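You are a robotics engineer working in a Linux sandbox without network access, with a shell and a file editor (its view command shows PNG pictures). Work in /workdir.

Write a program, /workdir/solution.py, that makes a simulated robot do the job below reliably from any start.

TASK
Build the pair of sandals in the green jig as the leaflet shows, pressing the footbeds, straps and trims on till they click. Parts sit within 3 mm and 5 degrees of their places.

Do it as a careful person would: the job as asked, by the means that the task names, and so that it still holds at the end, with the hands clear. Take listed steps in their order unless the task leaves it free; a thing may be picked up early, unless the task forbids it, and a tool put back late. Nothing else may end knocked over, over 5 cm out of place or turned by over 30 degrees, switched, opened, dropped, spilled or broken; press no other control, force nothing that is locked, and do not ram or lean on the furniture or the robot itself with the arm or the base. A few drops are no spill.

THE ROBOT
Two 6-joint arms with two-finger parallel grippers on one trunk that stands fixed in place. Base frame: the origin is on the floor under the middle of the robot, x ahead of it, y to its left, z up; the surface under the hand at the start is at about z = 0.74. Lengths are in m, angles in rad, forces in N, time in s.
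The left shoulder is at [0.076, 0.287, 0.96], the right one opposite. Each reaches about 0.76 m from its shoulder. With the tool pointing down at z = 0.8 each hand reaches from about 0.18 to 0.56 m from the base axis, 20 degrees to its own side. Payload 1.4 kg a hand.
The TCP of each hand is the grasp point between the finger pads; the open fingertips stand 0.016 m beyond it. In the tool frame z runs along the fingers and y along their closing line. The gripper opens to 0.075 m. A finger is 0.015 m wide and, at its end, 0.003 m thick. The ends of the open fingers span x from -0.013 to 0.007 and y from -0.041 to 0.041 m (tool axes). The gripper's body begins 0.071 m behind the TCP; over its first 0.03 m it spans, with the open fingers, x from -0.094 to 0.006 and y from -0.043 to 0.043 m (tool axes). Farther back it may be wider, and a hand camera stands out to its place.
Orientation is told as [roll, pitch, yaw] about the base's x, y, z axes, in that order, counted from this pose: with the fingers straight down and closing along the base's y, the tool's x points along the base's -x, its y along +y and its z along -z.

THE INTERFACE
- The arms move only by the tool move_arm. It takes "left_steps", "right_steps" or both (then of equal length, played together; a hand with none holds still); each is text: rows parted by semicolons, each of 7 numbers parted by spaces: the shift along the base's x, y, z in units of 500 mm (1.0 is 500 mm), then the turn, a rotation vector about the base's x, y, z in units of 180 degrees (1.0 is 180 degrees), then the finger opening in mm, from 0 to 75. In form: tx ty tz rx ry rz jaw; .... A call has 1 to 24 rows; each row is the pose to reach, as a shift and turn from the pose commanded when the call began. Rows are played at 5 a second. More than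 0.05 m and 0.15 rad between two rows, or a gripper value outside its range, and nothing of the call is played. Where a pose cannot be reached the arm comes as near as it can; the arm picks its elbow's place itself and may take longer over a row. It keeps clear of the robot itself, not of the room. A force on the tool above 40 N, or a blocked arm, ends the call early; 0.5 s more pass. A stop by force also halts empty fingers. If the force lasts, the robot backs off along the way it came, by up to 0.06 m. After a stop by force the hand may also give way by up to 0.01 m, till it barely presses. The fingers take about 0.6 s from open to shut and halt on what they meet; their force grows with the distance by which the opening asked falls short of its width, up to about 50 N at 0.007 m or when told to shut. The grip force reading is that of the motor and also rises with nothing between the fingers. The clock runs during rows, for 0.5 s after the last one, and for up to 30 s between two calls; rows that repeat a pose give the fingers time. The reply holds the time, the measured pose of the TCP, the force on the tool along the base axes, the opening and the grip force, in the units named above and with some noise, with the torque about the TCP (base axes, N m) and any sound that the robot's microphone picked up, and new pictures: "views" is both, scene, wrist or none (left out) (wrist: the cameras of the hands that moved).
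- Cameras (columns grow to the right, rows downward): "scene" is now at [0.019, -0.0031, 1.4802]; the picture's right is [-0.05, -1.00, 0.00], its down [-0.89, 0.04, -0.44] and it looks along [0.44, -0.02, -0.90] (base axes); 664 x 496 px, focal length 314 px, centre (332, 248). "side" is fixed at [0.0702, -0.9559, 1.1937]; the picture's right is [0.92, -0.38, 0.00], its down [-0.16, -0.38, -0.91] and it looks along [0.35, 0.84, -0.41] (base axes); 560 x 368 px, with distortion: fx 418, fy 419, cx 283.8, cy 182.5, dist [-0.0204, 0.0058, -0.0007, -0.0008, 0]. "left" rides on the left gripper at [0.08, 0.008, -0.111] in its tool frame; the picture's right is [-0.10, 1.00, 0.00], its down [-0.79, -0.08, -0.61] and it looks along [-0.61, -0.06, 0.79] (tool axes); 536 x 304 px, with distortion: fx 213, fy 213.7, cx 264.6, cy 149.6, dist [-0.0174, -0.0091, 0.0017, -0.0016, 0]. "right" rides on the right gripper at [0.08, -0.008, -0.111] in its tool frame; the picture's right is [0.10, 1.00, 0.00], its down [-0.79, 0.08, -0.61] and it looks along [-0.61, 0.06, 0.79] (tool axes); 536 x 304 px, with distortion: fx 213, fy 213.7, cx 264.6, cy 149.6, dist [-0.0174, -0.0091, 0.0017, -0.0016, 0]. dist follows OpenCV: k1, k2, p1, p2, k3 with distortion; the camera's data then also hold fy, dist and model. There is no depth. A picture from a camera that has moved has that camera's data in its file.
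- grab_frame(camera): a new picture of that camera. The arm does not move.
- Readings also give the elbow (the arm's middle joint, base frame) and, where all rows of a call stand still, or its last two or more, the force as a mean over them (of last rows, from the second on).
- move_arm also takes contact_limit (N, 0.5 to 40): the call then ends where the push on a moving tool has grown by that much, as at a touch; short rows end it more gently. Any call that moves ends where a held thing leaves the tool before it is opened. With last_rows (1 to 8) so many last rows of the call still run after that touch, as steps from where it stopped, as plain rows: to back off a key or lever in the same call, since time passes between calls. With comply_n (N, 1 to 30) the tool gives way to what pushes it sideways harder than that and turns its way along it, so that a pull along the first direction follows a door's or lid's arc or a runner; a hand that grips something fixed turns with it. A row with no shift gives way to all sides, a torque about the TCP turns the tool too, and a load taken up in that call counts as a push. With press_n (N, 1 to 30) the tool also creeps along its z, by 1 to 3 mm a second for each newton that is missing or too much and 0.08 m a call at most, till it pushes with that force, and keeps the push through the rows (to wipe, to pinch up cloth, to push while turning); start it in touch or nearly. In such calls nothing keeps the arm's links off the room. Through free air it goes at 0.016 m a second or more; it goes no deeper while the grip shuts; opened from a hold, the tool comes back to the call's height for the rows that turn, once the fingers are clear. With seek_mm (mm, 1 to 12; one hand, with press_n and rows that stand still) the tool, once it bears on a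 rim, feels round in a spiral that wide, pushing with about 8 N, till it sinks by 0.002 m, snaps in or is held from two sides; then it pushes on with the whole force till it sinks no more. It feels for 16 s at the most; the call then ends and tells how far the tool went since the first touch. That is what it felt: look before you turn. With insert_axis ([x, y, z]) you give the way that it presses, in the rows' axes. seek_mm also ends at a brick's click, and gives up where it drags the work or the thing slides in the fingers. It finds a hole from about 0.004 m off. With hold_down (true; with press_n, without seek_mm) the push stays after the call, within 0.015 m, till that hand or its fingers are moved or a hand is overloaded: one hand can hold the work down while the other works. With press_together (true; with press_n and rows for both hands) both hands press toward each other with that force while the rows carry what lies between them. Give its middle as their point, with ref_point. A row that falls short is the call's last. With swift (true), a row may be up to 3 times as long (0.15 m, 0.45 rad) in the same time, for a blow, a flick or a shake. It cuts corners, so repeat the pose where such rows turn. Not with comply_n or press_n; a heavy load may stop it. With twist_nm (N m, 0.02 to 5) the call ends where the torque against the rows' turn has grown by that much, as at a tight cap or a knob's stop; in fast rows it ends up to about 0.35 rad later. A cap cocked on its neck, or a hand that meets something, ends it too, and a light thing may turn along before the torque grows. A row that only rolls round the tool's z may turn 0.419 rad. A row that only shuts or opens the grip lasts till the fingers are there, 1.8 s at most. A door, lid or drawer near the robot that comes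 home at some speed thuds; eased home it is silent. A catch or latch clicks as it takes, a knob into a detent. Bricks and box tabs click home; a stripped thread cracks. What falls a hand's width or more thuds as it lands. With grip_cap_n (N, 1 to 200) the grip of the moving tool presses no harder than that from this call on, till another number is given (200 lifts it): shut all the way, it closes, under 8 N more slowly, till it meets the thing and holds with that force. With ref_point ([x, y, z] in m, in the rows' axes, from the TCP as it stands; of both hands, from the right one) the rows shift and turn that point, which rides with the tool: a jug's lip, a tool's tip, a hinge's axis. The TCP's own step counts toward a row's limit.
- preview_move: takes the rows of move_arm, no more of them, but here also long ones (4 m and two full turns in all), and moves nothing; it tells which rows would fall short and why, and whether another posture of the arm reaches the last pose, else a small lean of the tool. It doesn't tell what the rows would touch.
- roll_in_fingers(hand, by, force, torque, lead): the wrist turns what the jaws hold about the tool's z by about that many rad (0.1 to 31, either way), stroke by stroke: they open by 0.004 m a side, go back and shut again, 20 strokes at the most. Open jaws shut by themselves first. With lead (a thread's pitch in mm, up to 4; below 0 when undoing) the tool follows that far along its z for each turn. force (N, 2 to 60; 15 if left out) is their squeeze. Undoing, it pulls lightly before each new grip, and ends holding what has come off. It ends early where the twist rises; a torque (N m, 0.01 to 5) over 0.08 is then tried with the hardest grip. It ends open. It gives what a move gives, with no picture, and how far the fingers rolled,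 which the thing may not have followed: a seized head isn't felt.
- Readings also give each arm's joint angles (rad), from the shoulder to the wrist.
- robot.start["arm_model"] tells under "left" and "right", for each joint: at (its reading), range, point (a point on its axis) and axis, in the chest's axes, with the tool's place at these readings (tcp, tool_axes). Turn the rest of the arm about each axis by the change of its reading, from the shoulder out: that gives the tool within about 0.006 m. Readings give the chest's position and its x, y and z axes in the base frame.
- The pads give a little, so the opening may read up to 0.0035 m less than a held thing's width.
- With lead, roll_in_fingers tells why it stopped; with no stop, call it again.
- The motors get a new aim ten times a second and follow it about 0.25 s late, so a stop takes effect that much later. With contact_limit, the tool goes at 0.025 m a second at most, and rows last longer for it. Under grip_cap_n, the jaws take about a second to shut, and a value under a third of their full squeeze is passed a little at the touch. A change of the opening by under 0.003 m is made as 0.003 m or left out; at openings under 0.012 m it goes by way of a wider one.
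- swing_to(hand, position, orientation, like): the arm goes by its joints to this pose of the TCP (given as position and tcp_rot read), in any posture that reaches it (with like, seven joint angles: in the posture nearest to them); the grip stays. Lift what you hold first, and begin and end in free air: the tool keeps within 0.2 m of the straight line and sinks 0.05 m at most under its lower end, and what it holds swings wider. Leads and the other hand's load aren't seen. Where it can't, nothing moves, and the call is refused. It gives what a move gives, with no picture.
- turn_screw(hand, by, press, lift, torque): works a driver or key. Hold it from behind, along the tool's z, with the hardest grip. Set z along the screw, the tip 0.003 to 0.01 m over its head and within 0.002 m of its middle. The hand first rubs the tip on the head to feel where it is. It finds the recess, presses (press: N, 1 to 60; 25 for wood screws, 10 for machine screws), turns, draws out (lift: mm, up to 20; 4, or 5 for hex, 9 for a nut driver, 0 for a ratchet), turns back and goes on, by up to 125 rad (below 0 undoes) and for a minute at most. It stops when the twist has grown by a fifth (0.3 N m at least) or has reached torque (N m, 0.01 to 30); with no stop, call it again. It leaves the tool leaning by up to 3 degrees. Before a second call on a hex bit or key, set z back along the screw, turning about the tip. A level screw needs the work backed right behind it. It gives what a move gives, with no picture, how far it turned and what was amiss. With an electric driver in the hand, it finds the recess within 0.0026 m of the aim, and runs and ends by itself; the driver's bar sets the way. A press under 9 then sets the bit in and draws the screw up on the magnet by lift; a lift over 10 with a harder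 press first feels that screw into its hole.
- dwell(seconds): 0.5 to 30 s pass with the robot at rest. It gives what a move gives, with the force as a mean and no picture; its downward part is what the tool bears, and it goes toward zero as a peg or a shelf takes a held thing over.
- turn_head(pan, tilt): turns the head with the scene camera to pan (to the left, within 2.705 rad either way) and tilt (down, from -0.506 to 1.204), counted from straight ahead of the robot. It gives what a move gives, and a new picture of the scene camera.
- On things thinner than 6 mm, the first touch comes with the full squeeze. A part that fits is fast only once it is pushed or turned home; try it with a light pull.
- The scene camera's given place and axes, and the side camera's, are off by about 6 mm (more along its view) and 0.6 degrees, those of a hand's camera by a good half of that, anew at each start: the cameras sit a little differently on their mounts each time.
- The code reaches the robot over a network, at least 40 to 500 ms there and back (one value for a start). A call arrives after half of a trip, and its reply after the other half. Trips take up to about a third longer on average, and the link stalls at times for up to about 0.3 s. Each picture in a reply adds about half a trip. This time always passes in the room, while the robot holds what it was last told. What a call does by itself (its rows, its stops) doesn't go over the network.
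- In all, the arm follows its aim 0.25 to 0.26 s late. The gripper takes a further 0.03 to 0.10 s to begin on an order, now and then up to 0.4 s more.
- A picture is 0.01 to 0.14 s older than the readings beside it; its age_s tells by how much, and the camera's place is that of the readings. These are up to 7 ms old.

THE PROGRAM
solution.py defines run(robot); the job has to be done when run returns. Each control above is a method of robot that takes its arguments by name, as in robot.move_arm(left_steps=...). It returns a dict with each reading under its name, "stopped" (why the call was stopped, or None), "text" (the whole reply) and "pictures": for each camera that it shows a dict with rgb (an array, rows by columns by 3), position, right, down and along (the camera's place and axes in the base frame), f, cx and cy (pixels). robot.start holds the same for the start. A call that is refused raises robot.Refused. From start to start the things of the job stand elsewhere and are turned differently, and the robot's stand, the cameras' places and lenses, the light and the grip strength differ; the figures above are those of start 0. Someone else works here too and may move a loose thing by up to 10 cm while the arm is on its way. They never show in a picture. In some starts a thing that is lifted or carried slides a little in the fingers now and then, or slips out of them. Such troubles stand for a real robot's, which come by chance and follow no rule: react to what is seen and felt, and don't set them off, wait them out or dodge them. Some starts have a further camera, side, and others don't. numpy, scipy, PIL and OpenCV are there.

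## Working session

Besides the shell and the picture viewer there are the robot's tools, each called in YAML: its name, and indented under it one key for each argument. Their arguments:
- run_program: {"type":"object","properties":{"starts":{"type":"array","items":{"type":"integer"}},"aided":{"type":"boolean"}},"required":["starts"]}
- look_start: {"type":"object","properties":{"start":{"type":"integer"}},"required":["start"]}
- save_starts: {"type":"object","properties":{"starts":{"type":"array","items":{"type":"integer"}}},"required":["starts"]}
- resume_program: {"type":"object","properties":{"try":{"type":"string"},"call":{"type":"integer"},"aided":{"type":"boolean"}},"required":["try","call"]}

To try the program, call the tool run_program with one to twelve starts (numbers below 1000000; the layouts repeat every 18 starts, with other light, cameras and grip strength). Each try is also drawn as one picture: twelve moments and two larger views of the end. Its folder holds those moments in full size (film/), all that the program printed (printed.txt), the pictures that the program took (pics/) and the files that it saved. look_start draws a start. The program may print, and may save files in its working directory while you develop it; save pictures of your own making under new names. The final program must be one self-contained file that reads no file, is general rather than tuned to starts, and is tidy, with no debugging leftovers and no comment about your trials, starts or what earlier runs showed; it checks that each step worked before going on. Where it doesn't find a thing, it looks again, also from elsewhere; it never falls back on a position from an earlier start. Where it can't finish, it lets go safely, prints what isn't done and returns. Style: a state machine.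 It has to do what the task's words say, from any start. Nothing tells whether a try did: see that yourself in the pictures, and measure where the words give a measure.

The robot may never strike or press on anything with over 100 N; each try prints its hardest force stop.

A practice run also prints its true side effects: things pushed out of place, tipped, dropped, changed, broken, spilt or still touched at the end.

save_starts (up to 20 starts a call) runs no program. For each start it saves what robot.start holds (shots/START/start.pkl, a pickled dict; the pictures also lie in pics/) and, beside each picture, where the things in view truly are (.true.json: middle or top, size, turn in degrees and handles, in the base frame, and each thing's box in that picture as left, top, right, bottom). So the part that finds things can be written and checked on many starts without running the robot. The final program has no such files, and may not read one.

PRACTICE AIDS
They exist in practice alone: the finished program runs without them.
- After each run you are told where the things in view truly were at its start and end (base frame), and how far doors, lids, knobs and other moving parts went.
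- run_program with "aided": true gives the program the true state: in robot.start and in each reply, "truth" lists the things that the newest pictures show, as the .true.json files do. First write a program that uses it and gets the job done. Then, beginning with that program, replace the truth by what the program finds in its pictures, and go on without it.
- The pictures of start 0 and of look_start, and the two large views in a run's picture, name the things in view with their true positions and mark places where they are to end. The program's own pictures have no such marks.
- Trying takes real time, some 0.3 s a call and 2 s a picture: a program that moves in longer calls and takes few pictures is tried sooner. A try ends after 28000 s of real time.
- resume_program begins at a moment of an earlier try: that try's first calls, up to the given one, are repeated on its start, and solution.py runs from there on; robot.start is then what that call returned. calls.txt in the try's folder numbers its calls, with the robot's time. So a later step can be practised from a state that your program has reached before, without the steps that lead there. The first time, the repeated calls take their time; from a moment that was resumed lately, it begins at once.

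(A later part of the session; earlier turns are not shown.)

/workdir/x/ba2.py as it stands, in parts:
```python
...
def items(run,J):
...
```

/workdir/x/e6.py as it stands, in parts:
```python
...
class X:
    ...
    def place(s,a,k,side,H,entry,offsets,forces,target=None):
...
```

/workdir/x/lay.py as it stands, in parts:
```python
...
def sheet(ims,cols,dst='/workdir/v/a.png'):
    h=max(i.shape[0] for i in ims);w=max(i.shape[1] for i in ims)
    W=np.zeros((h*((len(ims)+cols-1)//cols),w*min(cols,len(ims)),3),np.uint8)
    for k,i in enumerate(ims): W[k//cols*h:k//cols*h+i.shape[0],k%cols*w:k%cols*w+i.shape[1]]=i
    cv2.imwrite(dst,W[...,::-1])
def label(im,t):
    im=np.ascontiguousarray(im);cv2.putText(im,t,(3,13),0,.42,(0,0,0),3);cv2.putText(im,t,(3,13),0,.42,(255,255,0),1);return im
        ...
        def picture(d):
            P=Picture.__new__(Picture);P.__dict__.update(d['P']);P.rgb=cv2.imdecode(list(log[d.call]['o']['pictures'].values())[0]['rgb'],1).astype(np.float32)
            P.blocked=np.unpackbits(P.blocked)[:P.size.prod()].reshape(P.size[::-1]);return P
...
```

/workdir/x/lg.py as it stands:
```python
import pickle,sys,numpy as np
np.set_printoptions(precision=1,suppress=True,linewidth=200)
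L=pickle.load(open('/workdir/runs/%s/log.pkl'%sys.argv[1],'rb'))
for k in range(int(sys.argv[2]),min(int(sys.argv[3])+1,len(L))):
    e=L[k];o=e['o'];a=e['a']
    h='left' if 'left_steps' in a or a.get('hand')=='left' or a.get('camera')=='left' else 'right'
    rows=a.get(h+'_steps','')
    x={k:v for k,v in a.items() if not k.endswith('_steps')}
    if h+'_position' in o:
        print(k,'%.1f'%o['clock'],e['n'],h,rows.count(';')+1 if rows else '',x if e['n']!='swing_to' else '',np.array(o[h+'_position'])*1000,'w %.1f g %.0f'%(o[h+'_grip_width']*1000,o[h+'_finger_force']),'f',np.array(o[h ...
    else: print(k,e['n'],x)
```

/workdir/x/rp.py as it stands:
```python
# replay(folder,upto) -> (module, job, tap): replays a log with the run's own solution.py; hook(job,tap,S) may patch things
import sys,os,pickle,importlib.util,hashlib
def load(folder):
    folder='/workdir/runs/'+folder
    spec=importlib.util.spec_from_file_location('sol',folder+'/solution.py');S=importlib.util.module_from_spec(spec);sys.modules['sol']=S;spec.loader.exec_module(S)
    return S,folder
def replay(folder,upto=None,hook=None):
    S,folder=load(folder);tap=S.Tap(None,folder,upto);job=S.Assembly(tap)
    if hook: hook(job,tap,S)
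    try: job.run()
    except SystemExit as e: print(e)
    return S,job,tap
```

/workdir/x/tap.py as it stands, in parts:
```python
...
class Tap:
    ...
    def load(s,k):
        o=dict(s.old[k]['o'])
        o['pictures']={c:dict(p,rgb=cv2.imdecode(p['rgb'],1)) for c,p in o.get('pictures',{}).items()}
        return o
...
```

```bash
cd /workdir && for s in 0 2 4; do echo == $s; grep -B9 -A3 '!!' runs/031_start$s/trace.txt | grep -v "search\|recover" | cut -c1-140 | grep -v "fit locate\|bear_down\|find_sandal"; done | head -150; python3 - <<'E'
import pickle
L=pickle.load(open('/workdir/runs/031_start1/log.pkl','rb'))
print([(k,e['o']['stopped']) for k,e in enumerate(L) if e['o'].get('stopped')])
E
```

```text
== 0
 184  383s     fit find_in_place 0.84 660 [-0.1 -0.   0.1 -0.9 -0.  -0.1]
 184  383s verify [-0.2 -0.2  1.5 -6.   3.5 -2.6] cpu 0
 184  383s choose footbed side 1 arm 1 at [498.  531.9 745.4] tilt 0 rss 186 cpu 0
 188  396s approach  cpu 1
 190  398s     fit find_lying 0.66 717 [-0.6  0.6  0.6  0.2 -0.1  2.2]
 193  402s     nudge [  5.2   5.9   9.3  38.5 -16.4  11.5]
 196  410s take  cpu 0
 197  413s lift  cpu 0
 199  417s !! inspect the footbed is not held as it should be
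 199  417s inspect  cpu 0
--
 216  474s choose footbed side 1 arm 1 at [497.4 531.3 745.4] tilt 0 rss 186 cpu 0
 218  480s approach  cpu 1
 220  482s     fit find_lying 0.63 694 [-0.   0.7  0.4  0.8 -0.5 -0.9]
 223  486s     nudge [ 2.7  6.4  9.8 35.6 -5.4  4.7]
 226  494s take  cpu 0
 227  497s lift  cpu 0
 229  500s !! inspect the footbed is not held as it should be
 229  500s inspect  cpu 0
 234  516s choose footbed side 1 arm 1 at [497.7 532.1 745.4] tilt 10 rss 280 cpu 1
 236  524s approach  cpu 1
 238  527s !! take the left arm fell short of its aim
 238  527s take  cpu 0
--
 777 1426s press snaps 1 cpu 0
 779 1430s release  cpu 0
 780 1430s     fit find_in_place 0.70 450 [-0.2  0.   0.4 -0.6 -1.4  1.8]
 780 1430s verify [ 0.1  0.2  1.3 -1.1 -3.9  3.1] cpu 0
 780 1430s choose dome side -1 arm -1 at [ 232.3 -113.6  746. ] tilt 0 rss 310 cpu 0
 782 1434s !! approach the dome is not where it was seen
 782 1434s approach  cpu 0
== 2
  87  204s     fit find 0.90 1150 [ 0.8  0.6  1.8  3.6 -9.7  4.1]
  87  204s     measure [-1.2 -0.8 -0.1 -3.   1.2  0.2] aim [0. 0.]
  88  206s insert snaps 0 cpu 0
  90  209s release  cpu 0
  91  209s     fit find_in_place 0.93 728 [ 0.  -0.   0.   0.2  0.6  0.5]
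  91  209s verify [ 0.  -0.  -0.3 -1.5  2.5  0. ] cpu 0
  91  209s choose cork side -1 arm 1 at [628.3 335.6 750. ] tilt 20 rss 180 cpu 0
  95  222s !! approach the cork is not where it was seen
  95  222s approach  cpu 2
--
 430  703s press snaps 1 cpu 0
 432  706s release  cpu 0
 433  706s     fit find_in_place 0.74 479 [-0.1 -0.1  0.  -1.4  0.8  0.2]
 433  706s verify [-0.1 -0.2  0.3 -6.   6.4  2.6] cpu 0
 433  706s choose instep side 1 arm 1 at [327.  303.5 753. ] tilt 0 rss 276 cpu 1
 437  718s !! approach the instep is not where it was seen
 437  718s approach  cpu 4
--
 726 1130s     fit find 0.77 410 [-0.  -0.   0.  -0.6  0.6  0. ]
 726 1130s     measure [ 1.8  0.3  4.9  1.7 -3.7 -2.5] aim [-0.2 -1. ]
 726 1130s insert snaps 0 cpu 0
 727 1133s withdraw  cpu 0
 729 1134s     fit find 0.79 410 [-0.  -0.   0.   0.9  0.   0.2]
 729 1134s     measure [ 0.6  0.7 12.2  4.7 -1.3 -2.7] aim [-0.2 -1. ]
 730 1135s !! align the buckle does not go into its place in this grasp
 730 1135s align  cpu 0
 731 1135s     fit find 0.77 405 [ 0.   0.   0.  -1.1  0.4  0.1]
== 4
 332  658s choose toe side 1 arm -1 at [394.2 220.7 752. ] tilt 42 rss 377 cpu 1
 337  676s approach  cpu 1
 339  679s     fit find_lying 0.75 439 [  0.8  -2.8   1.  -25.1   0.3  -8.5]
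 341  682s     nudge [ 0.2 -0.7 -2.3  1.2  1.5  3. ]
 344  686s take  cpu 0
 345  688s lift  cpu 0
 346  688s     fit find 0.75 389 [-3.8  0.8 -1.9 20.  72.8 17.3]
 346  688s inspect pass w=6.9 cpu 1
 347  692s !! hand_over the right arm was stopped: stopped in row 5 (right hand): the held thing left the tool; the commanded pose is now th
 347  692s hand_over  cpu 0
 351  698s !! inspect the toe is not held as it should be
 351  698s inspect  cpu 0
--
 416  836s press snaps 1 cpu 0
 418  840s release  cpu 0
 419  840s     fit find_in_place 0.81 434 [ 0.1 -0.  -0.1 -0.6  1.5 -0.1]
 419  840s verify [ 0.4 -0.2 -0.2 -0.5 13.4  0.7] cpu 0
 419  840s choose instep side 1 arm 1 at [368.7 325.8 753. ] tilt 45 rss 377 cpu 1
 421  845s !! approach the instep is not where it was seen
 421  845s approach  cpu 3
 423  852s choose instep side 1 arm 1 at [366.7 326.  753. ] tilt 45 rss 377 cpu 1
 425  859s !! approach the instep is not where it was seen
 425  859s approach  cpu 3
--
 429  874s approach  cpu 1
 431  876s     fit find_lying 0.73 569 [-0.4 -0.3  0.4 -1.8 -3.4 -2. ]
 432  878s     nudge [ 0.3 -0.2 -1.3 -5.   1.1 -3.3]
 435  884s take  cpu 0
 436  886s lift  cpu 0
 437  886s     fit find 0.78 543 [ -1.3   5.6   0.2 103.9   8.1  14.7]
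 437  886s inspect pass w=3.3 cpu 1
 439  893s     fit find 0.71 544 [ -0.8   5.8   0.4 100.2   9.2  18.1]
 441  899s     fit hand_over 0.26 688 [-0.1  0.2  0.2  6.4 -3.6 -1.6]
 441  899s !! hand_over the right hand does not see the instep in the other one
 441  899s hand_over  cpu 1
 442  899s     fit find 0.66 553 [-1.3  5.3  0.1 85.4 21.6 15.4]
--
 805 1541s press snaps 1 cpu 0
 807 1545s release  cpu 0
 808 1545s     fit find_in_place 0.70 427 [-0.2  0.1  0.1 -3.6  5.7 -1. ]
 808 1545s verify [  0.   -0.2   0.6 -10.4  21.7 -20.6] cpu 0
 808 1545s choose dome side 1 arm 1 at [372.   46.4 746. ] tilt 10 rss 377 cpu 0
 810 1549s !! approach the dome is not where it was seen
 810 1549s approach  cpu 0
[(308, 'stopped in row 6 (right hand): the force on the tool passed its limit at 40 N (the readings are from after the stop); the commanded pose is now the measured one')]
```

```bash
cd /workdir/x && python3 lg.py 031_start0 187 199; python3 lg.py 031_start0 235 240; python3 lg.py 031_start1 300 312;  awk '$1>=290 && $1<=322' ../runs/031_start1/trace.txt | cut -c1-130 | grep -v "    fit"; python3 - <<'E'
from lay import *
ims=[]
for run,ks in(('031_start0',(188,190,782)),('031_start2',(95,437)),('031_start4',(339,346,421,425,441,810)),('031_start1',(313,))):
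    log=pickle.load(open('/workdir/runs/%s/log.pkl'%run,'rb'))
    for k in ks:
        while not log[k]['o'].get('pictures'): k-=1
        for c,p in log[k]['o']['pictures'].items(): ims.append(label(cv2.imdecode(p['rgb'],1)[::-1,::-1],'%s %d %s'%(run,k,c)))
sheet(ims,3)
E
```

```text
187 396.1 move_arm left 12 {} [502.  554.2 806.4] w 74.8 g 0 f [ 4.9  3.  -0.4]  
188 grab_frame {'camera': 'left'}
189 398.3 move_arm left 2 {} [497.4 553.7 777.8] w 74.8 g 0 f [-1.8 -0.9  0.5]  
190 grab_frame {'camera': 'left'}
191 400.4 move_arm left 4 {} [499.6 560.9 769. ] w 74.8 g 0 f [-2.8 -2.7  3.4]  
192 401.4 move_arm left 1 {} [500.3 561.5 767.9] w 74.8 g 0 f [-0.7 -1.5  6.6]  
193 402.4 move_arm left 1 {} [502.4 562.6 766.6] w 74.8 g 0 f [-2.1 -4.7  9.4]  
194 404.4 move_arm left 3 {'grip_cap_n': 10} [502.3 562.7 766.8] w 59.8 g 0 f [-1.3 -4.1  8.4]  
195 409.2 move_arm left 3 {'grip_cap_n': 10} [502.2 562.7 766.7] w 0.0 g 0 f [-2.3 -3.1  8.5]  
196 410.5 move_arm left 3 {'grip_cap_n': 200} [502.2 562.8 766.7] w 0.0 g 0 f [-2.  -4.   9.2]  
197 412.9 move_arm left 8 {} [504.5 563.4 816.7] w 0.0 g 0 f [0.3 0.6 0. ]  
198 414.7 move_arm left 3 {'grip_cap_n': 200} [505.6 563.6 821.9] w 74.5 g 0 f [ 1.  -0.1  0. ]  
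199 416.9 move_arm left 7 {} [509.2 563.9 875.2] w 74.5 g 0 f [4.8 2.9 1. ]  
235 523.6 move_arm left 17 {} [509.6 543.8 812.2] w 74.8 g 0 f [-0.9 -3.7  1.4]  
236 grab_frame {'camera': 'left'}
237 525.6 move_arm left 2 {} [505.9 552.1 792.7] w 75.1 g 0 f [ 1.6 -5.3  6.7]  
238 526.6 move_arm left 1 {} [506.  552.4 792.6] w 75.1 g 0 f [-4.6 -8.5  7.9]  
239 527.6 swing_to left   [506.  551.5 794. ] w 75.1 g 0 f [-1.6 -5.   1.2]  
240 529.2 move_arm left 4 {} [507.3 546.6 802. ] w 74.8 g 0 f [-3.9 -3.1 -8.9]  
300 536.2 move_arm right 3 {} [499.6 -37.6 828.6] w 5.0 g 0 f [3.  1.3 0.4]  
301 grab_frame {'camera': 'right'}
302 537.6 move_arm right 1 {} [500.  -39.6 815.1] w 5.0 g 0 f [-0.1 -0.1  0.8]  
303 538.4 move_arm right 1 {} [499.6 -39.  814.3] w 5.0 g 0 f [ 0.4 -0.2  0.4]  
304 539.9 move_arm right 4 {} [499.5 -38.5 808.5] w 5.0 g 0 f [ 0.2 -0.4  2.8]  
305 541.0 move_arm right 2 {} [499.1 -38.5 808. ] w 5.0 g 0 f [2.  0.7 6.5]  
306 542.5 move_arm right 4 {} [498.1 -37.6 807.8] w 5.0 g 0 f [-1.  -2.2  4.8]  
307 544.8 move_arm right 8 {} [498.1 -37.9 807.4] w 5.0 g 0 f [-1.3 -0.8  6.5]  
308 546.6 move_arm right 10 {} [500.6 -37.9 808.3] w 5.0 g 0 f [0.2 0.4 0.2] stopped in row 6 (right hand): the force on the tool passed its limit at 40 N (the readings are from after the stop); the commanded pose is now the measured one 
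309 547.5 swing_to right   [501.3 -38.6 807.6] w 5.0 g 0 f [-5.2 -3.   0.5]  
310 548.7 move_arm right 3 {'grip_cap_n': 200} [501.  -37.5 807.8] w 5.0 g 0 f [-0.9 -1.1 -0.3]  
311 550.8 move_arm right 7 {} [500.7 -37.8 855.9] w 5.0 g 0 f [-4.7 -2.  -0.4]  
312 grab_frame {'camera': 'right'}
 290  517s     bear_down 16 snaps 0 [ 0.5 -0.9  0.9 -4.7 -9.4  0.8] f [1.9 1.1 4.1]
 291  520s     bear_down 22 snaps 0 [ 0.4 -1.   0.4 -4.6 -8.6  1. ] f [-1.2 -0.7  4.6]
 292  522s     bear_down 28 snaps 0 [-0.1 -0.8  0.3 -4.7 -8.5  3.4] f [-4.9 -3.8  5.2]
 293  526s     bear_down 34 snaps 0 [ 0.6 -0.6  1.  -2.8 -9.   2.5] f [1.1 1.3 3. ]
 294  527s     bear_down 1 snaps 0 [ 1.1 -1.2  0.8 -3.5 -5.5 -0.1] f [-2.5 -2.3 -0.3]
 295  527s     measure [ 0.5 -0.7  1.8 -2.2 -7.6 -1.1] aim [-0.5  0.2]
 295  527s press snaps 0 cpu 0
 297  531s release  cpu 0
 298  531s verify [ 0.2 -0.4  1.5 -4.4  0.2  1.1] cpu 0
 305  541s     bear_down 6 snaps 0 [ 0.4  0.2 -0.6  3.  -6.3  1.6] f [2.  0.7 6.5]
 306  542s     bear_down 11 snaps 0 [ 0.   0.5 -0.7  0.3 -3.9  1.4] f [-1.  -2.2  4.8]
 307  545s     bear_down 16 snaps 0 [-0.   0.3 -1.1 -1.4 -3.6 -0.2] f [-1.3 -0.8  6.5]
 311  551s push snaps 0 cpu 0
 312  551s verify [ 0.3 -0.6  0.4 -1.9  2.1  3.6] cpu 0
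 320  562s     bear_down 6 snaps 0 [ 0.6 -0.4 -0.4 -0.7 -3.5 -1. ] f [3.2 1.9 6.4]
 321  564s     bear_down 11 snaps 0 [ 0.2  0.6 -0.2 -0.3 -3.1  0.9] f [4.5 2.3 5.5]
 322  566s     bear_down 16 snaps 0 [ 0.3  0.1 -1.  -1.6 -1.7  0.1] f [-1.1 -0.6  6.8]
```

View /workdir/v/a.png

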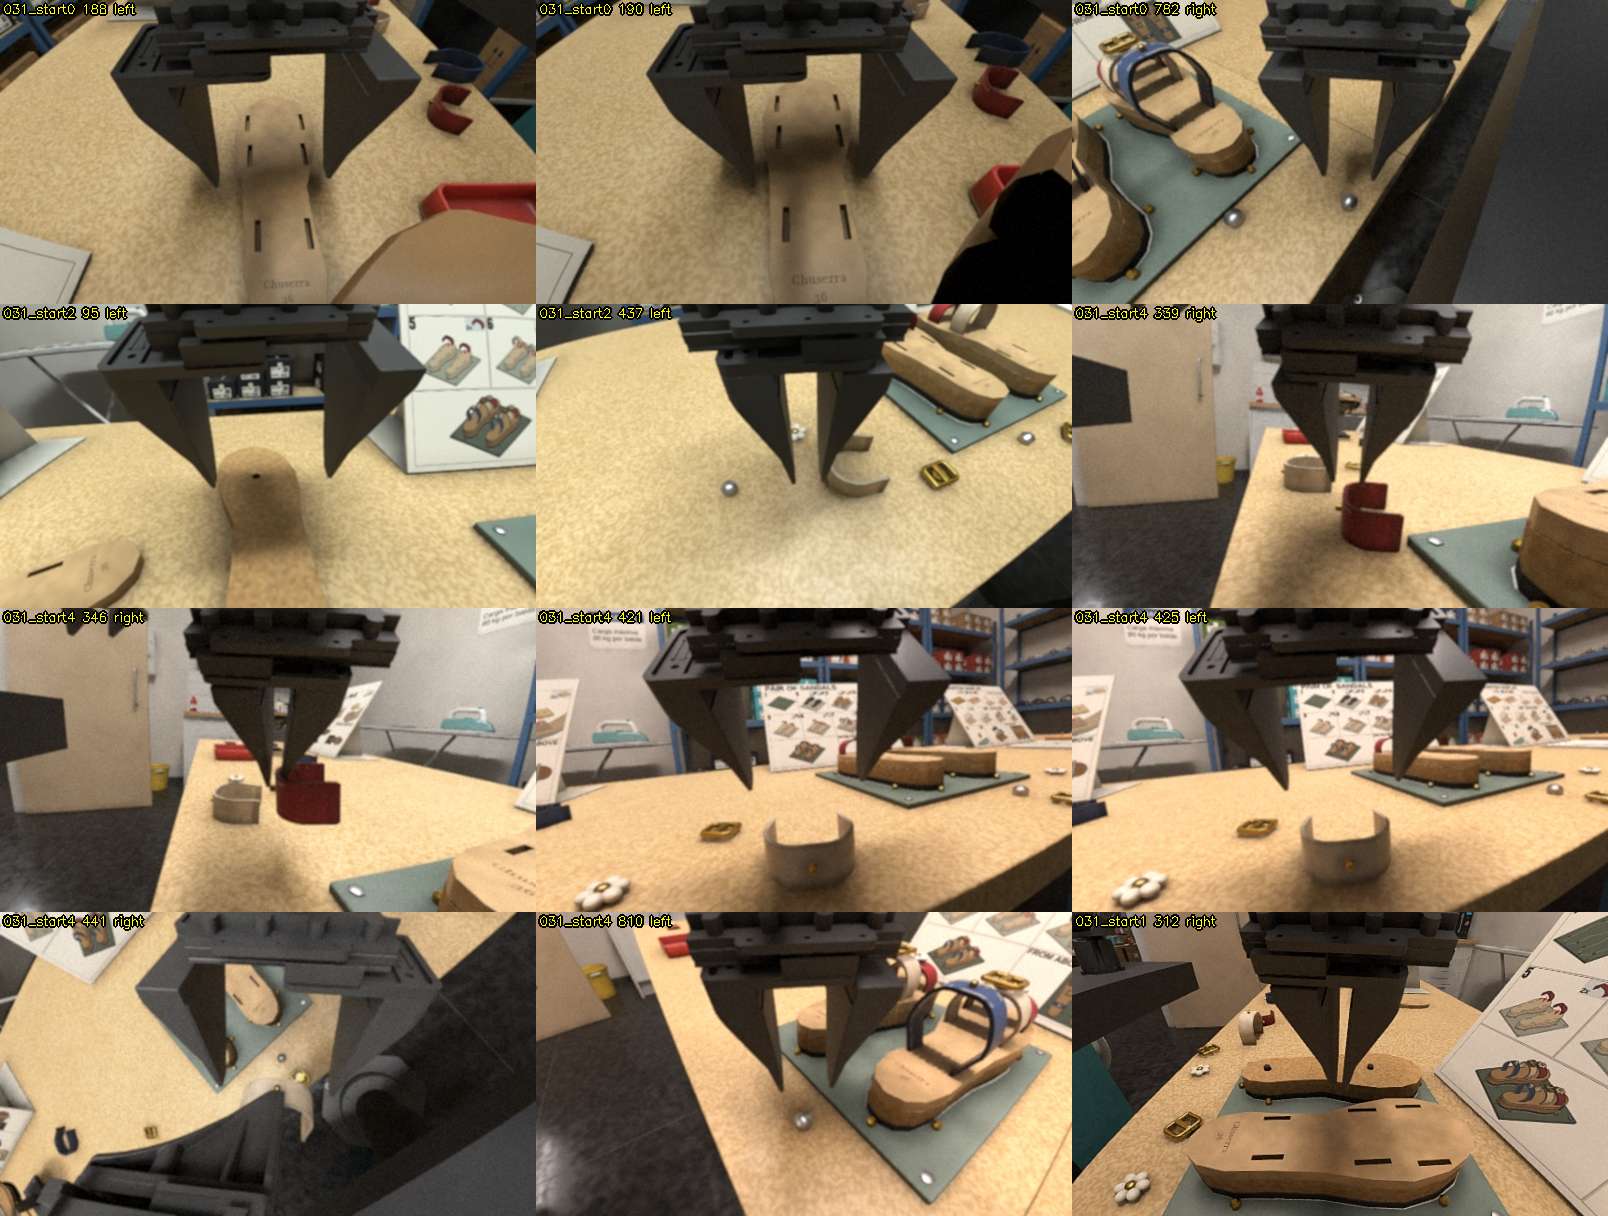

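```bash
cd /workdir/x && cat > b1.py <<'E'
from rp import *
from lay import sheet,label
import numpy as np,cv2
ims=[]
for run in sys.argv[1:]:
    S,job,tap=replay(run,62)
    B=job.place.bench;im=B.picture.rgb.astype(np.uint8).copy()
    e=cv2.morphologyEx(B.strange,cv2.MORPH_GRADIENT,np.ones((2,2),np.uint8));im[e>0]=(255,0,255)
    g=((B.ground-.74)/.26*255).astype(np.uint8);g=np.dstack([g,g,np.maximum(g,B.inner*60)])[::-1,::-1]
    ims+=[im,np.ascontiguousarray(g)]
sheet(ims,2)
E
OMP_NUM_THREADS=1 python3 b1.py 031_start0 031_start4
```

```text
log ends
log ends
```

View /workdir/v/a.png

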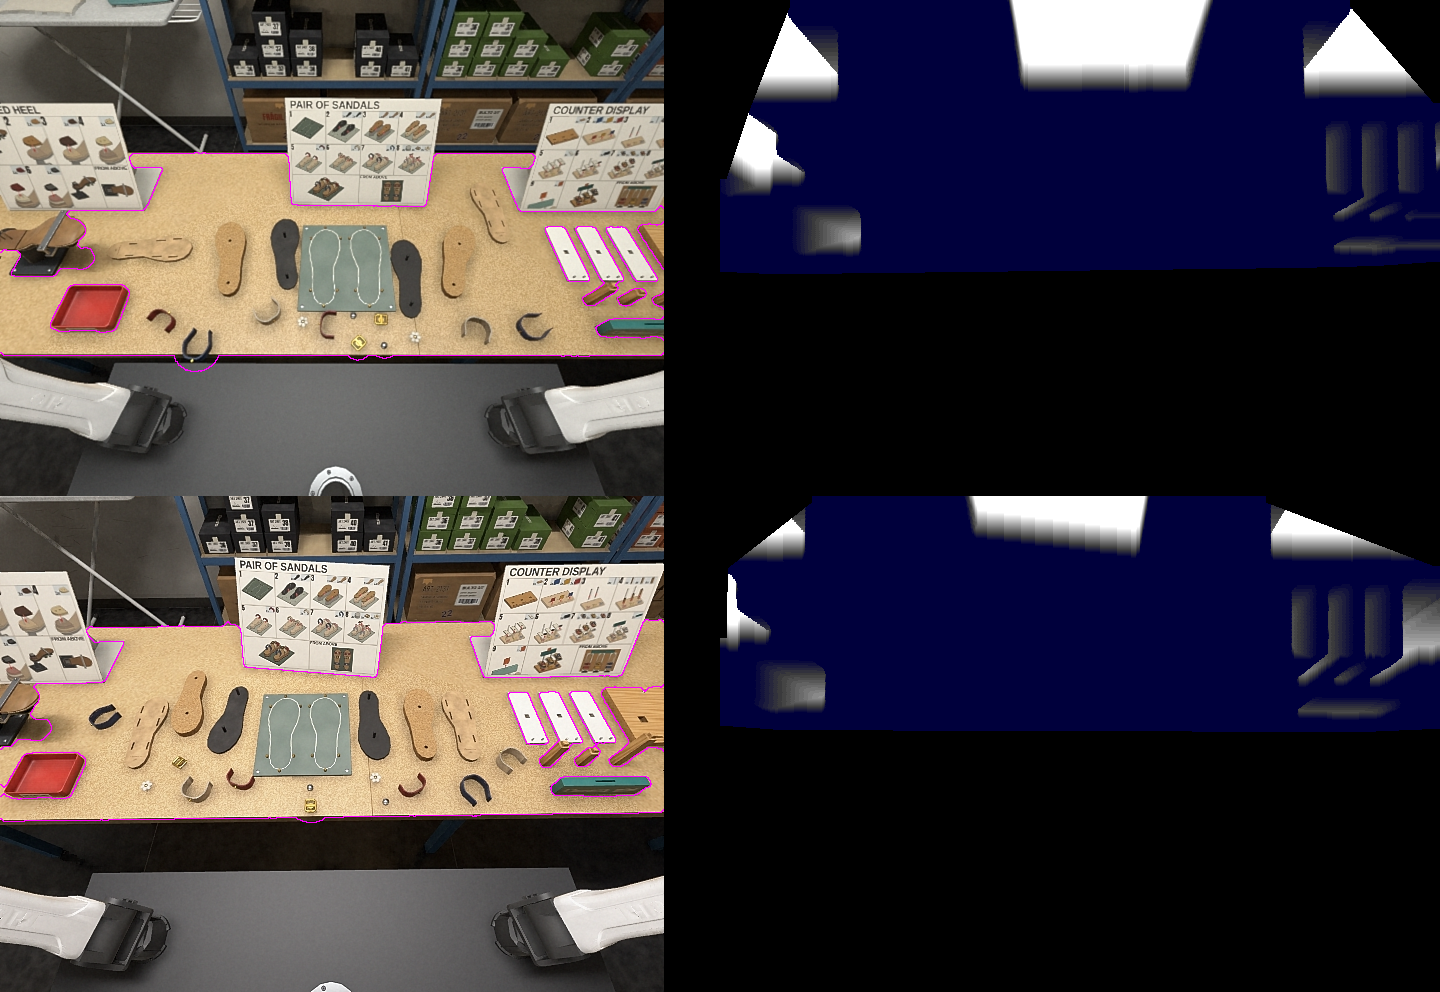

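```bash
cd /workdir && wc -l src/*.py && cat mk.sh ed.py && cat src/a_geometry.py src/h_space.py
```

```text
    93 src/a_geometry.py
    71 src/b_kinematics.py
   111 src/c_mesh.py
   151 src/d_parts.py
   279 src/e_vision.py
   188 src/f_finder.py
   294 src/g_arm.py
   183 src/h_space.py
   281 src/i_plan.py
   256 src/j_world.py
   492 src/k_states.py
  2399 total
#!/bin/bash
# mk.sh ['extra python'] : development build of solution.py
cd /workdir; python3 build.py; (cat core.py x/tap.py; echo "$1") > solution.py; python3 -m pyflakes core.py 2>/dev/null; python3 -c "import solution"
def sub(f,*pairs):
    f='/workdir/'+f;s=open(f).read()
    for a,b in pairs:
        assert s.count(a)==1,(f,a,s.count(a))
        s=s.replace(a,b)
    open(f,'w').write(s)
def cut(f,a,b,new):
    f='/workdir/'+f;s=open(f).read();assert s.count(a)==1,(a,s.count(a));i=s.index(a);j=s.index(b,i+1) if b else len(s)
    open(f,'w').write(s[:i]+new+s[j:])
import contextlib
import copy
import functools
import itertools
from dataclasses import dataclass
from typing import NamedTuple

import cv2
import numpy as np
from scipy import fft, ndimage
from scipy.spatial import cKDTree
from scipy.spatial.transform import Rotation

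cv2.setNumThreads(1)

MM = 0.001
DEG = np.pi / 180
TABLE = 0.74
SIDES = (1, -1)
NAMES = {1: "left", -1: "right"}
SAME = np.eye(4)


class Trouble(Exception):
    """A step did not go as it should."""


# ---------------------------------------------------------------- rigid motions

def pose(rotation=np.eye(3), position=(0, 0, 0)):
    matrix = np.eye(4)
    matrix[:3, :3] = rotation
    matrix[:3, 3] = position
    return matrix


def shift(x=0.0, y=0.0, z=0.0):
    return pose(position=(x, y, z))


def turn(x=0.0, y=0.0, z=0.0):
    """The turn about a rotation vector, as a pose."""
    return pose(cv2.Rodrigues(np.array([x, y, z], float))[0])


def invert(matrix):
    return pose(matrix[:3, :3].T, -matrix[:3, :3].T @ matrix[:3, 3])


def apply(matrix, points):
    return np.asarray(points) @ matrix[:3, :3].T + matrix[:3, 3]


def from_vector(vector):
    return shift(*vector[:3]) @ turn(*vector[3:])


def to_vector(matrix):
    return np.r_[matrix[:3, 3], Rotation.from_matrix(matrix[:3, :3]).as_rotvec()]


def offset(start, end):
    """Shift and rotation vector from one pose to another, in the base axes."""
    return np.r_[end[:3, 3] - start[:3, 3], to_vector(end @ invert(start))[3:]]


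def displaced(start, vector):
    """The pose shifted, and turned about its own origin, in the base axes."""
    return pose(turn(*vector[3:])[:3, :3] @ start[:3, :3], start[:3, 3] + vector[:3])


def heading(matrix):
    return np.arctan2(matrix[1, 0], matrix[0, 0])


def norm(vectors):
    return np.linalg.norm(vectors, axis=-1)


def spread(shifts, turns):
    """Uncertainty of a pose along and about its own axes, in mm and degrees."""
    return np.diag(np.r_[np.broadcast_to(shifts, 3) * MM, np.broadcast_to(turns, 3) * DEG])


def upright_spread(placement, shifts, turns):
    """The same, told along and about the base's axes."""
    return reframe(pose(placement[:3, :3].T)) @ spread(shifts, turns)


def reframe(matrix):
    """Maps small motions told in the frame `matrix` to the frame that `matrix` is told in."""
    rotation, position = matrix[:3, :3], matrix[:3, 3]
    return np.block([[rotation, np.cross(position, rotation.T).T], [np.zeros((3, 3)), rotation]])


# ---------------------------------------------------------------- free space

# The robot keeps these balls of its fingers and hands (x, y, z, radius) out of the box around its stand.
FINGER_GUARDS = np.array([(1.5, 10, 0, 5), (1, 11, -28, 8), (-84, 24, -70, 7)])
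HAND_GUARDS = np.array([(72, 0, -133, 16), (-16, 31, -61, 25), (-16, -31, -61, 25), (-68, 40, -72, 17),
                        (-68, -40, -72, 17), (-29, 0, -145, 30)])
STAND = np.array([(-0.3, -0.43, 0.807), (0.172, 0.43, 0.872)])
HOVER = 0.05
PARKED = {side: shift(0.12, 0.6 * side, 1.0) @ turn(z=1.3 * side) @ DOWNWARD for side in SIDES}


def hovering(tools, height=HOVER):
    """Poses this far above others; near the robot's stand, a hand that leans away from it backs off along its fingers."""
    along, place = tools[..., :3, 2], tools[..., :3, 3]
    leaning = (place[..., 0] < 0.26) & (abs(place[..., 1]) < 0.5) & (along[..., 0] < 0) & (along[..., 2] < -0.55)
    raised = tools.copy()
    raised[..., :3, 3] += height * np.where(leaning[..., None], along / np.minimum(along[..., 2:], -0.55), (0, 0, 1))
    return raised


def row_of(start, end, radius, count):
    return np.c_[np.linspace(start, end, count), np.full(count, radius)]


def hand_balls(opening):
    """The hand as balls (x, y, z, radius) in the tool's frame, for one or many openings."""
    finger = np.vstack([row_of((-3.4, 1.5, 14.3), (4.2, 1.5, 14.3), 1.5, 3), row_of((-8, 2, 8), (3.7, 2, 8), 2, 3),
                        row_of((-13, 2.6, 2), (3, 2.6, 2), 2.6, 3), row_of((-19, 3.2, -6), (3, 3.2, -6), 3, 3),
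                        row_of((-27, 5, -15), (2, 5, -15), 4, 4), row_of((-34, 7.5, -26), (0, 7.5, -26), 6, 4),
                        row_of((-44, 10, -40), (-2, 10, -40), 8, 4), row_of((-83, 12, -60), (-4, 12, -58), 10, 6)])
    rest = np.vstack([*(row_of((-76, y, -86), (-12, y, -86), 22, 3) for y in (-26, 0, 26)),
                      row_of((-44, 0, -120), (-44, 0, -210), 38, 3), row_of((5, 0, -123), (55, 0, -123), 14, 3),
                      (87, 0, -121, 25)])
    return opened(finger, rest, opening)


def opened(finger, rest, opening):
    balls = np.vstack([finger, finger * (1, -1, 1, 1), rest]) * MM
    travel = np.outer(np.repeat((0.5, -0.5, 0), (len(finger), len(finger), len(rest))), (0, 1, 0, 0))
    return balls + np.multiply.outer(opening, travel)


def carry(poses, balls):
    """Balls moved by each of many poses."""
    centres = balls[..., :3] @ np.swapaxes(poses[..., :3, :3], -1, -2) + poses[..., None, :3, 3]
    return np.concatenate([centres, np.broadcast_to(balls[..., 3:], (*centres.shape[:-1], 1))], -1)


def link_balls(side, joints):
    """The upper arm, the forearm and the wrist's motors as balls."""
    _, places, axes = chain(side, joints)
    centres = np.concatenate([np.linspace(places[..., 0, :], places[..., 2, :], 5, axis=-2),
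                              np.linspace(places[..., 2, :], places[..., 3, :], 5, axis=-2)[..., 1:, :],
                              places[..., 4:5, :] + 0.045 * axes[..., 4:5, :]], -2)
    return np.concatenate([centres, np.full((*centres.shape[:-1], 1), 0.045)], -1)


def gaps(first, second):
    """The least gap between two sets of balls; either may hold many sets."""
    a, b = first[..., :3], second[..., :3]
    squares = (a * a).sum(-1)[..., None] + (b * b).sum(-1)[..., None, :] - 2 * a @ np.swapaxes(b, -1, -2)
    return (np.sqrt(np.maximum(squares, 0)) - first[..., 3:] - second[..., None, :, 3]).min((-1, -2))


def stand_gap(balls, rim=0.0):
    beyond = np.maximum(STAND[0] - balls[..., :3], balls[..., :3] - STAND[1] - (0, 0, rim))
    return (norm(np.maximum(beyond, 0)) - balls[..., 3]).min(-1)


def berth(side, joints, opening):
    """How clear the hand is of the robot's stand, and its camera of the shoulder."""
    tools, places, _ = chain(side, joints)
    balls = carry(tools, opened(FINGER_GUARDS, HAND_GUARDS, opening))
    shoulder = 0.8 * places[..., 0, :] + 0.2 * places[..., 2, :]
    return np.minimum(stand_gap(balls), norm(balls[..., 2 * len(FINGER_GUARDS), :3] - shoulder) - 0.088)


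@functools.cache
def skin(shape, pitch):
    """Points all over a shape, about `pitch` apart, as balls of no size."""
    random, corners = np.random.default_rng(0), shape.points[shape.faces]
    areas = norm(np.cross(corners[:, 1] - corners[:, 0], corners[:, 2] - corners[:, 0]))
    faces = random.choice(len(areas), int(4 * areas.sum() / pitch ** 2) + 100, p=areas / areas.sum())
    points = np.vstack([shape.points, np.einsum("nk,nkc->nc", random.dirichlet((1, 1, 1), len(faces)), corners[faces])])
    return np.pad(points[np.unique(np.floor(points / pitch), axis=0, return_index=True)[1]], ((0, 0), (0, 1)))


class Terrain:
    """The height of all that stands on the bench, widened by several margins."""

    PITCH, CORNER, SIZE = 2.5 * MM, np.array([0.0, -0.9]), (360, 720)
    MARGINS = np.array([1, 2, 3, 4, 6, 8, 11, 15, 20, 26, 33])

    def __init__(self, ground, bodies):
        heights = ground.copy()
        for shape, placement in bodies:
            corners = apply(placement, shape.points)[shape.faces]
            cells = np.rint((corners[..., :2] - self.CORNER) / self.PITCH * 16).astype(np.int32)[..., ::-1].copy()
            tops = corners[..., 2].max(1)
            layer = np.zeros_like(heights)
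            for face in np.argsort(tops):
                cv2.fillConvexPoly(layer, cells[face], tops[face], cv2.LINE_8, 4)
            heights = np.maximum(heights, layer)
        levels = []
        for step in range(1, self.MARGINS[-1] + 1):
            heights = cv2.dilate(heights, cv2.getStructuringElement(cv2.MORPH_CROSS if step % 2 else 0, (3, 3)))
            if step in self.MARGINS:
                levels.append(heights)
        self.levels = np.array(levels)

    @classmethod
    def cells(cls, points):
        index = np.rint((points[..., :2] - cls.CORNER) / cls.PITCH).astype(int)
        return tuple(np.moveaxis(np.clip(index, 0, np.subtract(cls.SIZE, 1)), -1, 0))

    @classmethod
    def grid(cls):
        cells = np.stack(np.indices(cls.SIZE), -1) * cls.PITCH + cls.CORNER
        return np.dstack([cells, np.full(cls.SIZE, TABLE)])

    def clearance(self, balls, beside, below):
        """How far each set of balls may sink before one comes within these margins of something."""
        wanted = (balls[..., 3] + beside) / self.PITCH - 0.5
        level = np.minimum(np.searchsorted(self.MARGINS, wanted), len(self.MARGINS) - 1)
        return (balls[..., 2] - balls[..., 3] - below - self.levels[(level, *self.cells(balls))]).min(-1)


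class Bench:
    """Where the bench is bare, and how tall the strange things on it may be, from the head's picture."""

    LEAN = 15 * DEG

    def __init__(self, picture):
        self.picture = picture
        colours = logarithm(blur(picture.rgb, 1.5) + 8)
        grid = Terrain.grid()
        pixels = np.clip(np.rint(picture.project(grid)), 0, picture.size - 1).astype(int)
        middle = colours[pixels[120:280, 160:560, 1], pixels[120:280, 160:560, 0]].reshape(-1, 3)
        self.colour = np.median(middle, 0)
        change = colours - self.colour
        bare = (norm(change[..., 1:]) < 0.25) & (abs(change[..., 0] + 0.1) < 0.4)
        bare = ndimage.binary_opening(bare, iterations=3)
        labels = ndimage.label(bare)[0]
        self.strange = (labels != np.bincount(labels[bare]).argmax()).astype(np.uint8)
        outline = cv2.convexHull(np.argwhere(self.strange[pixels[..., 1], pixels[..., 0]] == 0)[:, ::-1].astype(np.int32))
        self.area = cv2.fillConvexPoly(np.zeros(Terrain.SIZE, np.uint8), outline, 1)
        self.inner = cv2.erode(self.area, np.ones((13, 13), np.uint8))
        self.heights = None

    def explain(self, shape, placement):
        """Takes a known thing out of the strange ones."""
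        hull = cv2.convexHull(np.rint(self.picture.project(apply(placement, shape.points))).astype(np.int32))
        cv2.fillConvexPoly(self.strange, hull, 0)
        cv2.polylines(self.strange, [hull], True, 0, 15)
        self.heights = None

    @property
    def ground(self):
        """A strange thing is taken to be as tall as its outline allows, and to lean back like a leaflet."""
        if self.heights is None:
            strange = ndimage.binary_opening(self.strange, iterations=3)
            self.heights = np.full(Terrain.SIZE, TABLE, np.float32)
            cells = np.nonzero(self.inner)
            points = Terrain.grid()[cells]
            for height in TABLE + np.arange(1, 27) * 0.01:
                u, v = np.clip(np.rint(self.picture.project(points)), 0, self.picture.size - 1).astype(int).T
                cells, points = tuple(index[strange[v, u]] for index in cells), points[strange[v, u]]
                self.heights[cells] = points[:, 2] = height
            slope = (Terrain.grid()[..., 0] / np.tan(self.LEAN)).astype(np.float32)
            self.heights = np.minimum.accumulate(self.heights - slope) + slope
        return self.heights


def find_jig(picture):
    """The jig's pose from the green in the head's picture, or None."""
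    grid = Terrain.grid()[80:300:2, 240:480:2] + (0, 0, PLATE * MM)
    red, green, blue = np.moveaxis(picture.sample(picture.project(grid)), -1, 0)
    greenish = ((green > 1.02 * red) & (green > 0.95 * blue) & (green > 50)).astype(np.float32)
    column, row = cv2.minMaxLoc(cv2.blur(greenish, (54, 50), borderType=cv2.BORDER_CONSTANT))[3]
    found = hunt(picture, [(JIG, np.eye(4))], shift(*grid[row, column]), spread((10, 10, 0.01), (0.01, 0.01, 3)), 0.7)
    return shift(*found.pose[:2, 3], TABLE + PLATE * MM) @ turn(z=heading(found.pose)) if found.support > 0.5 else None
```

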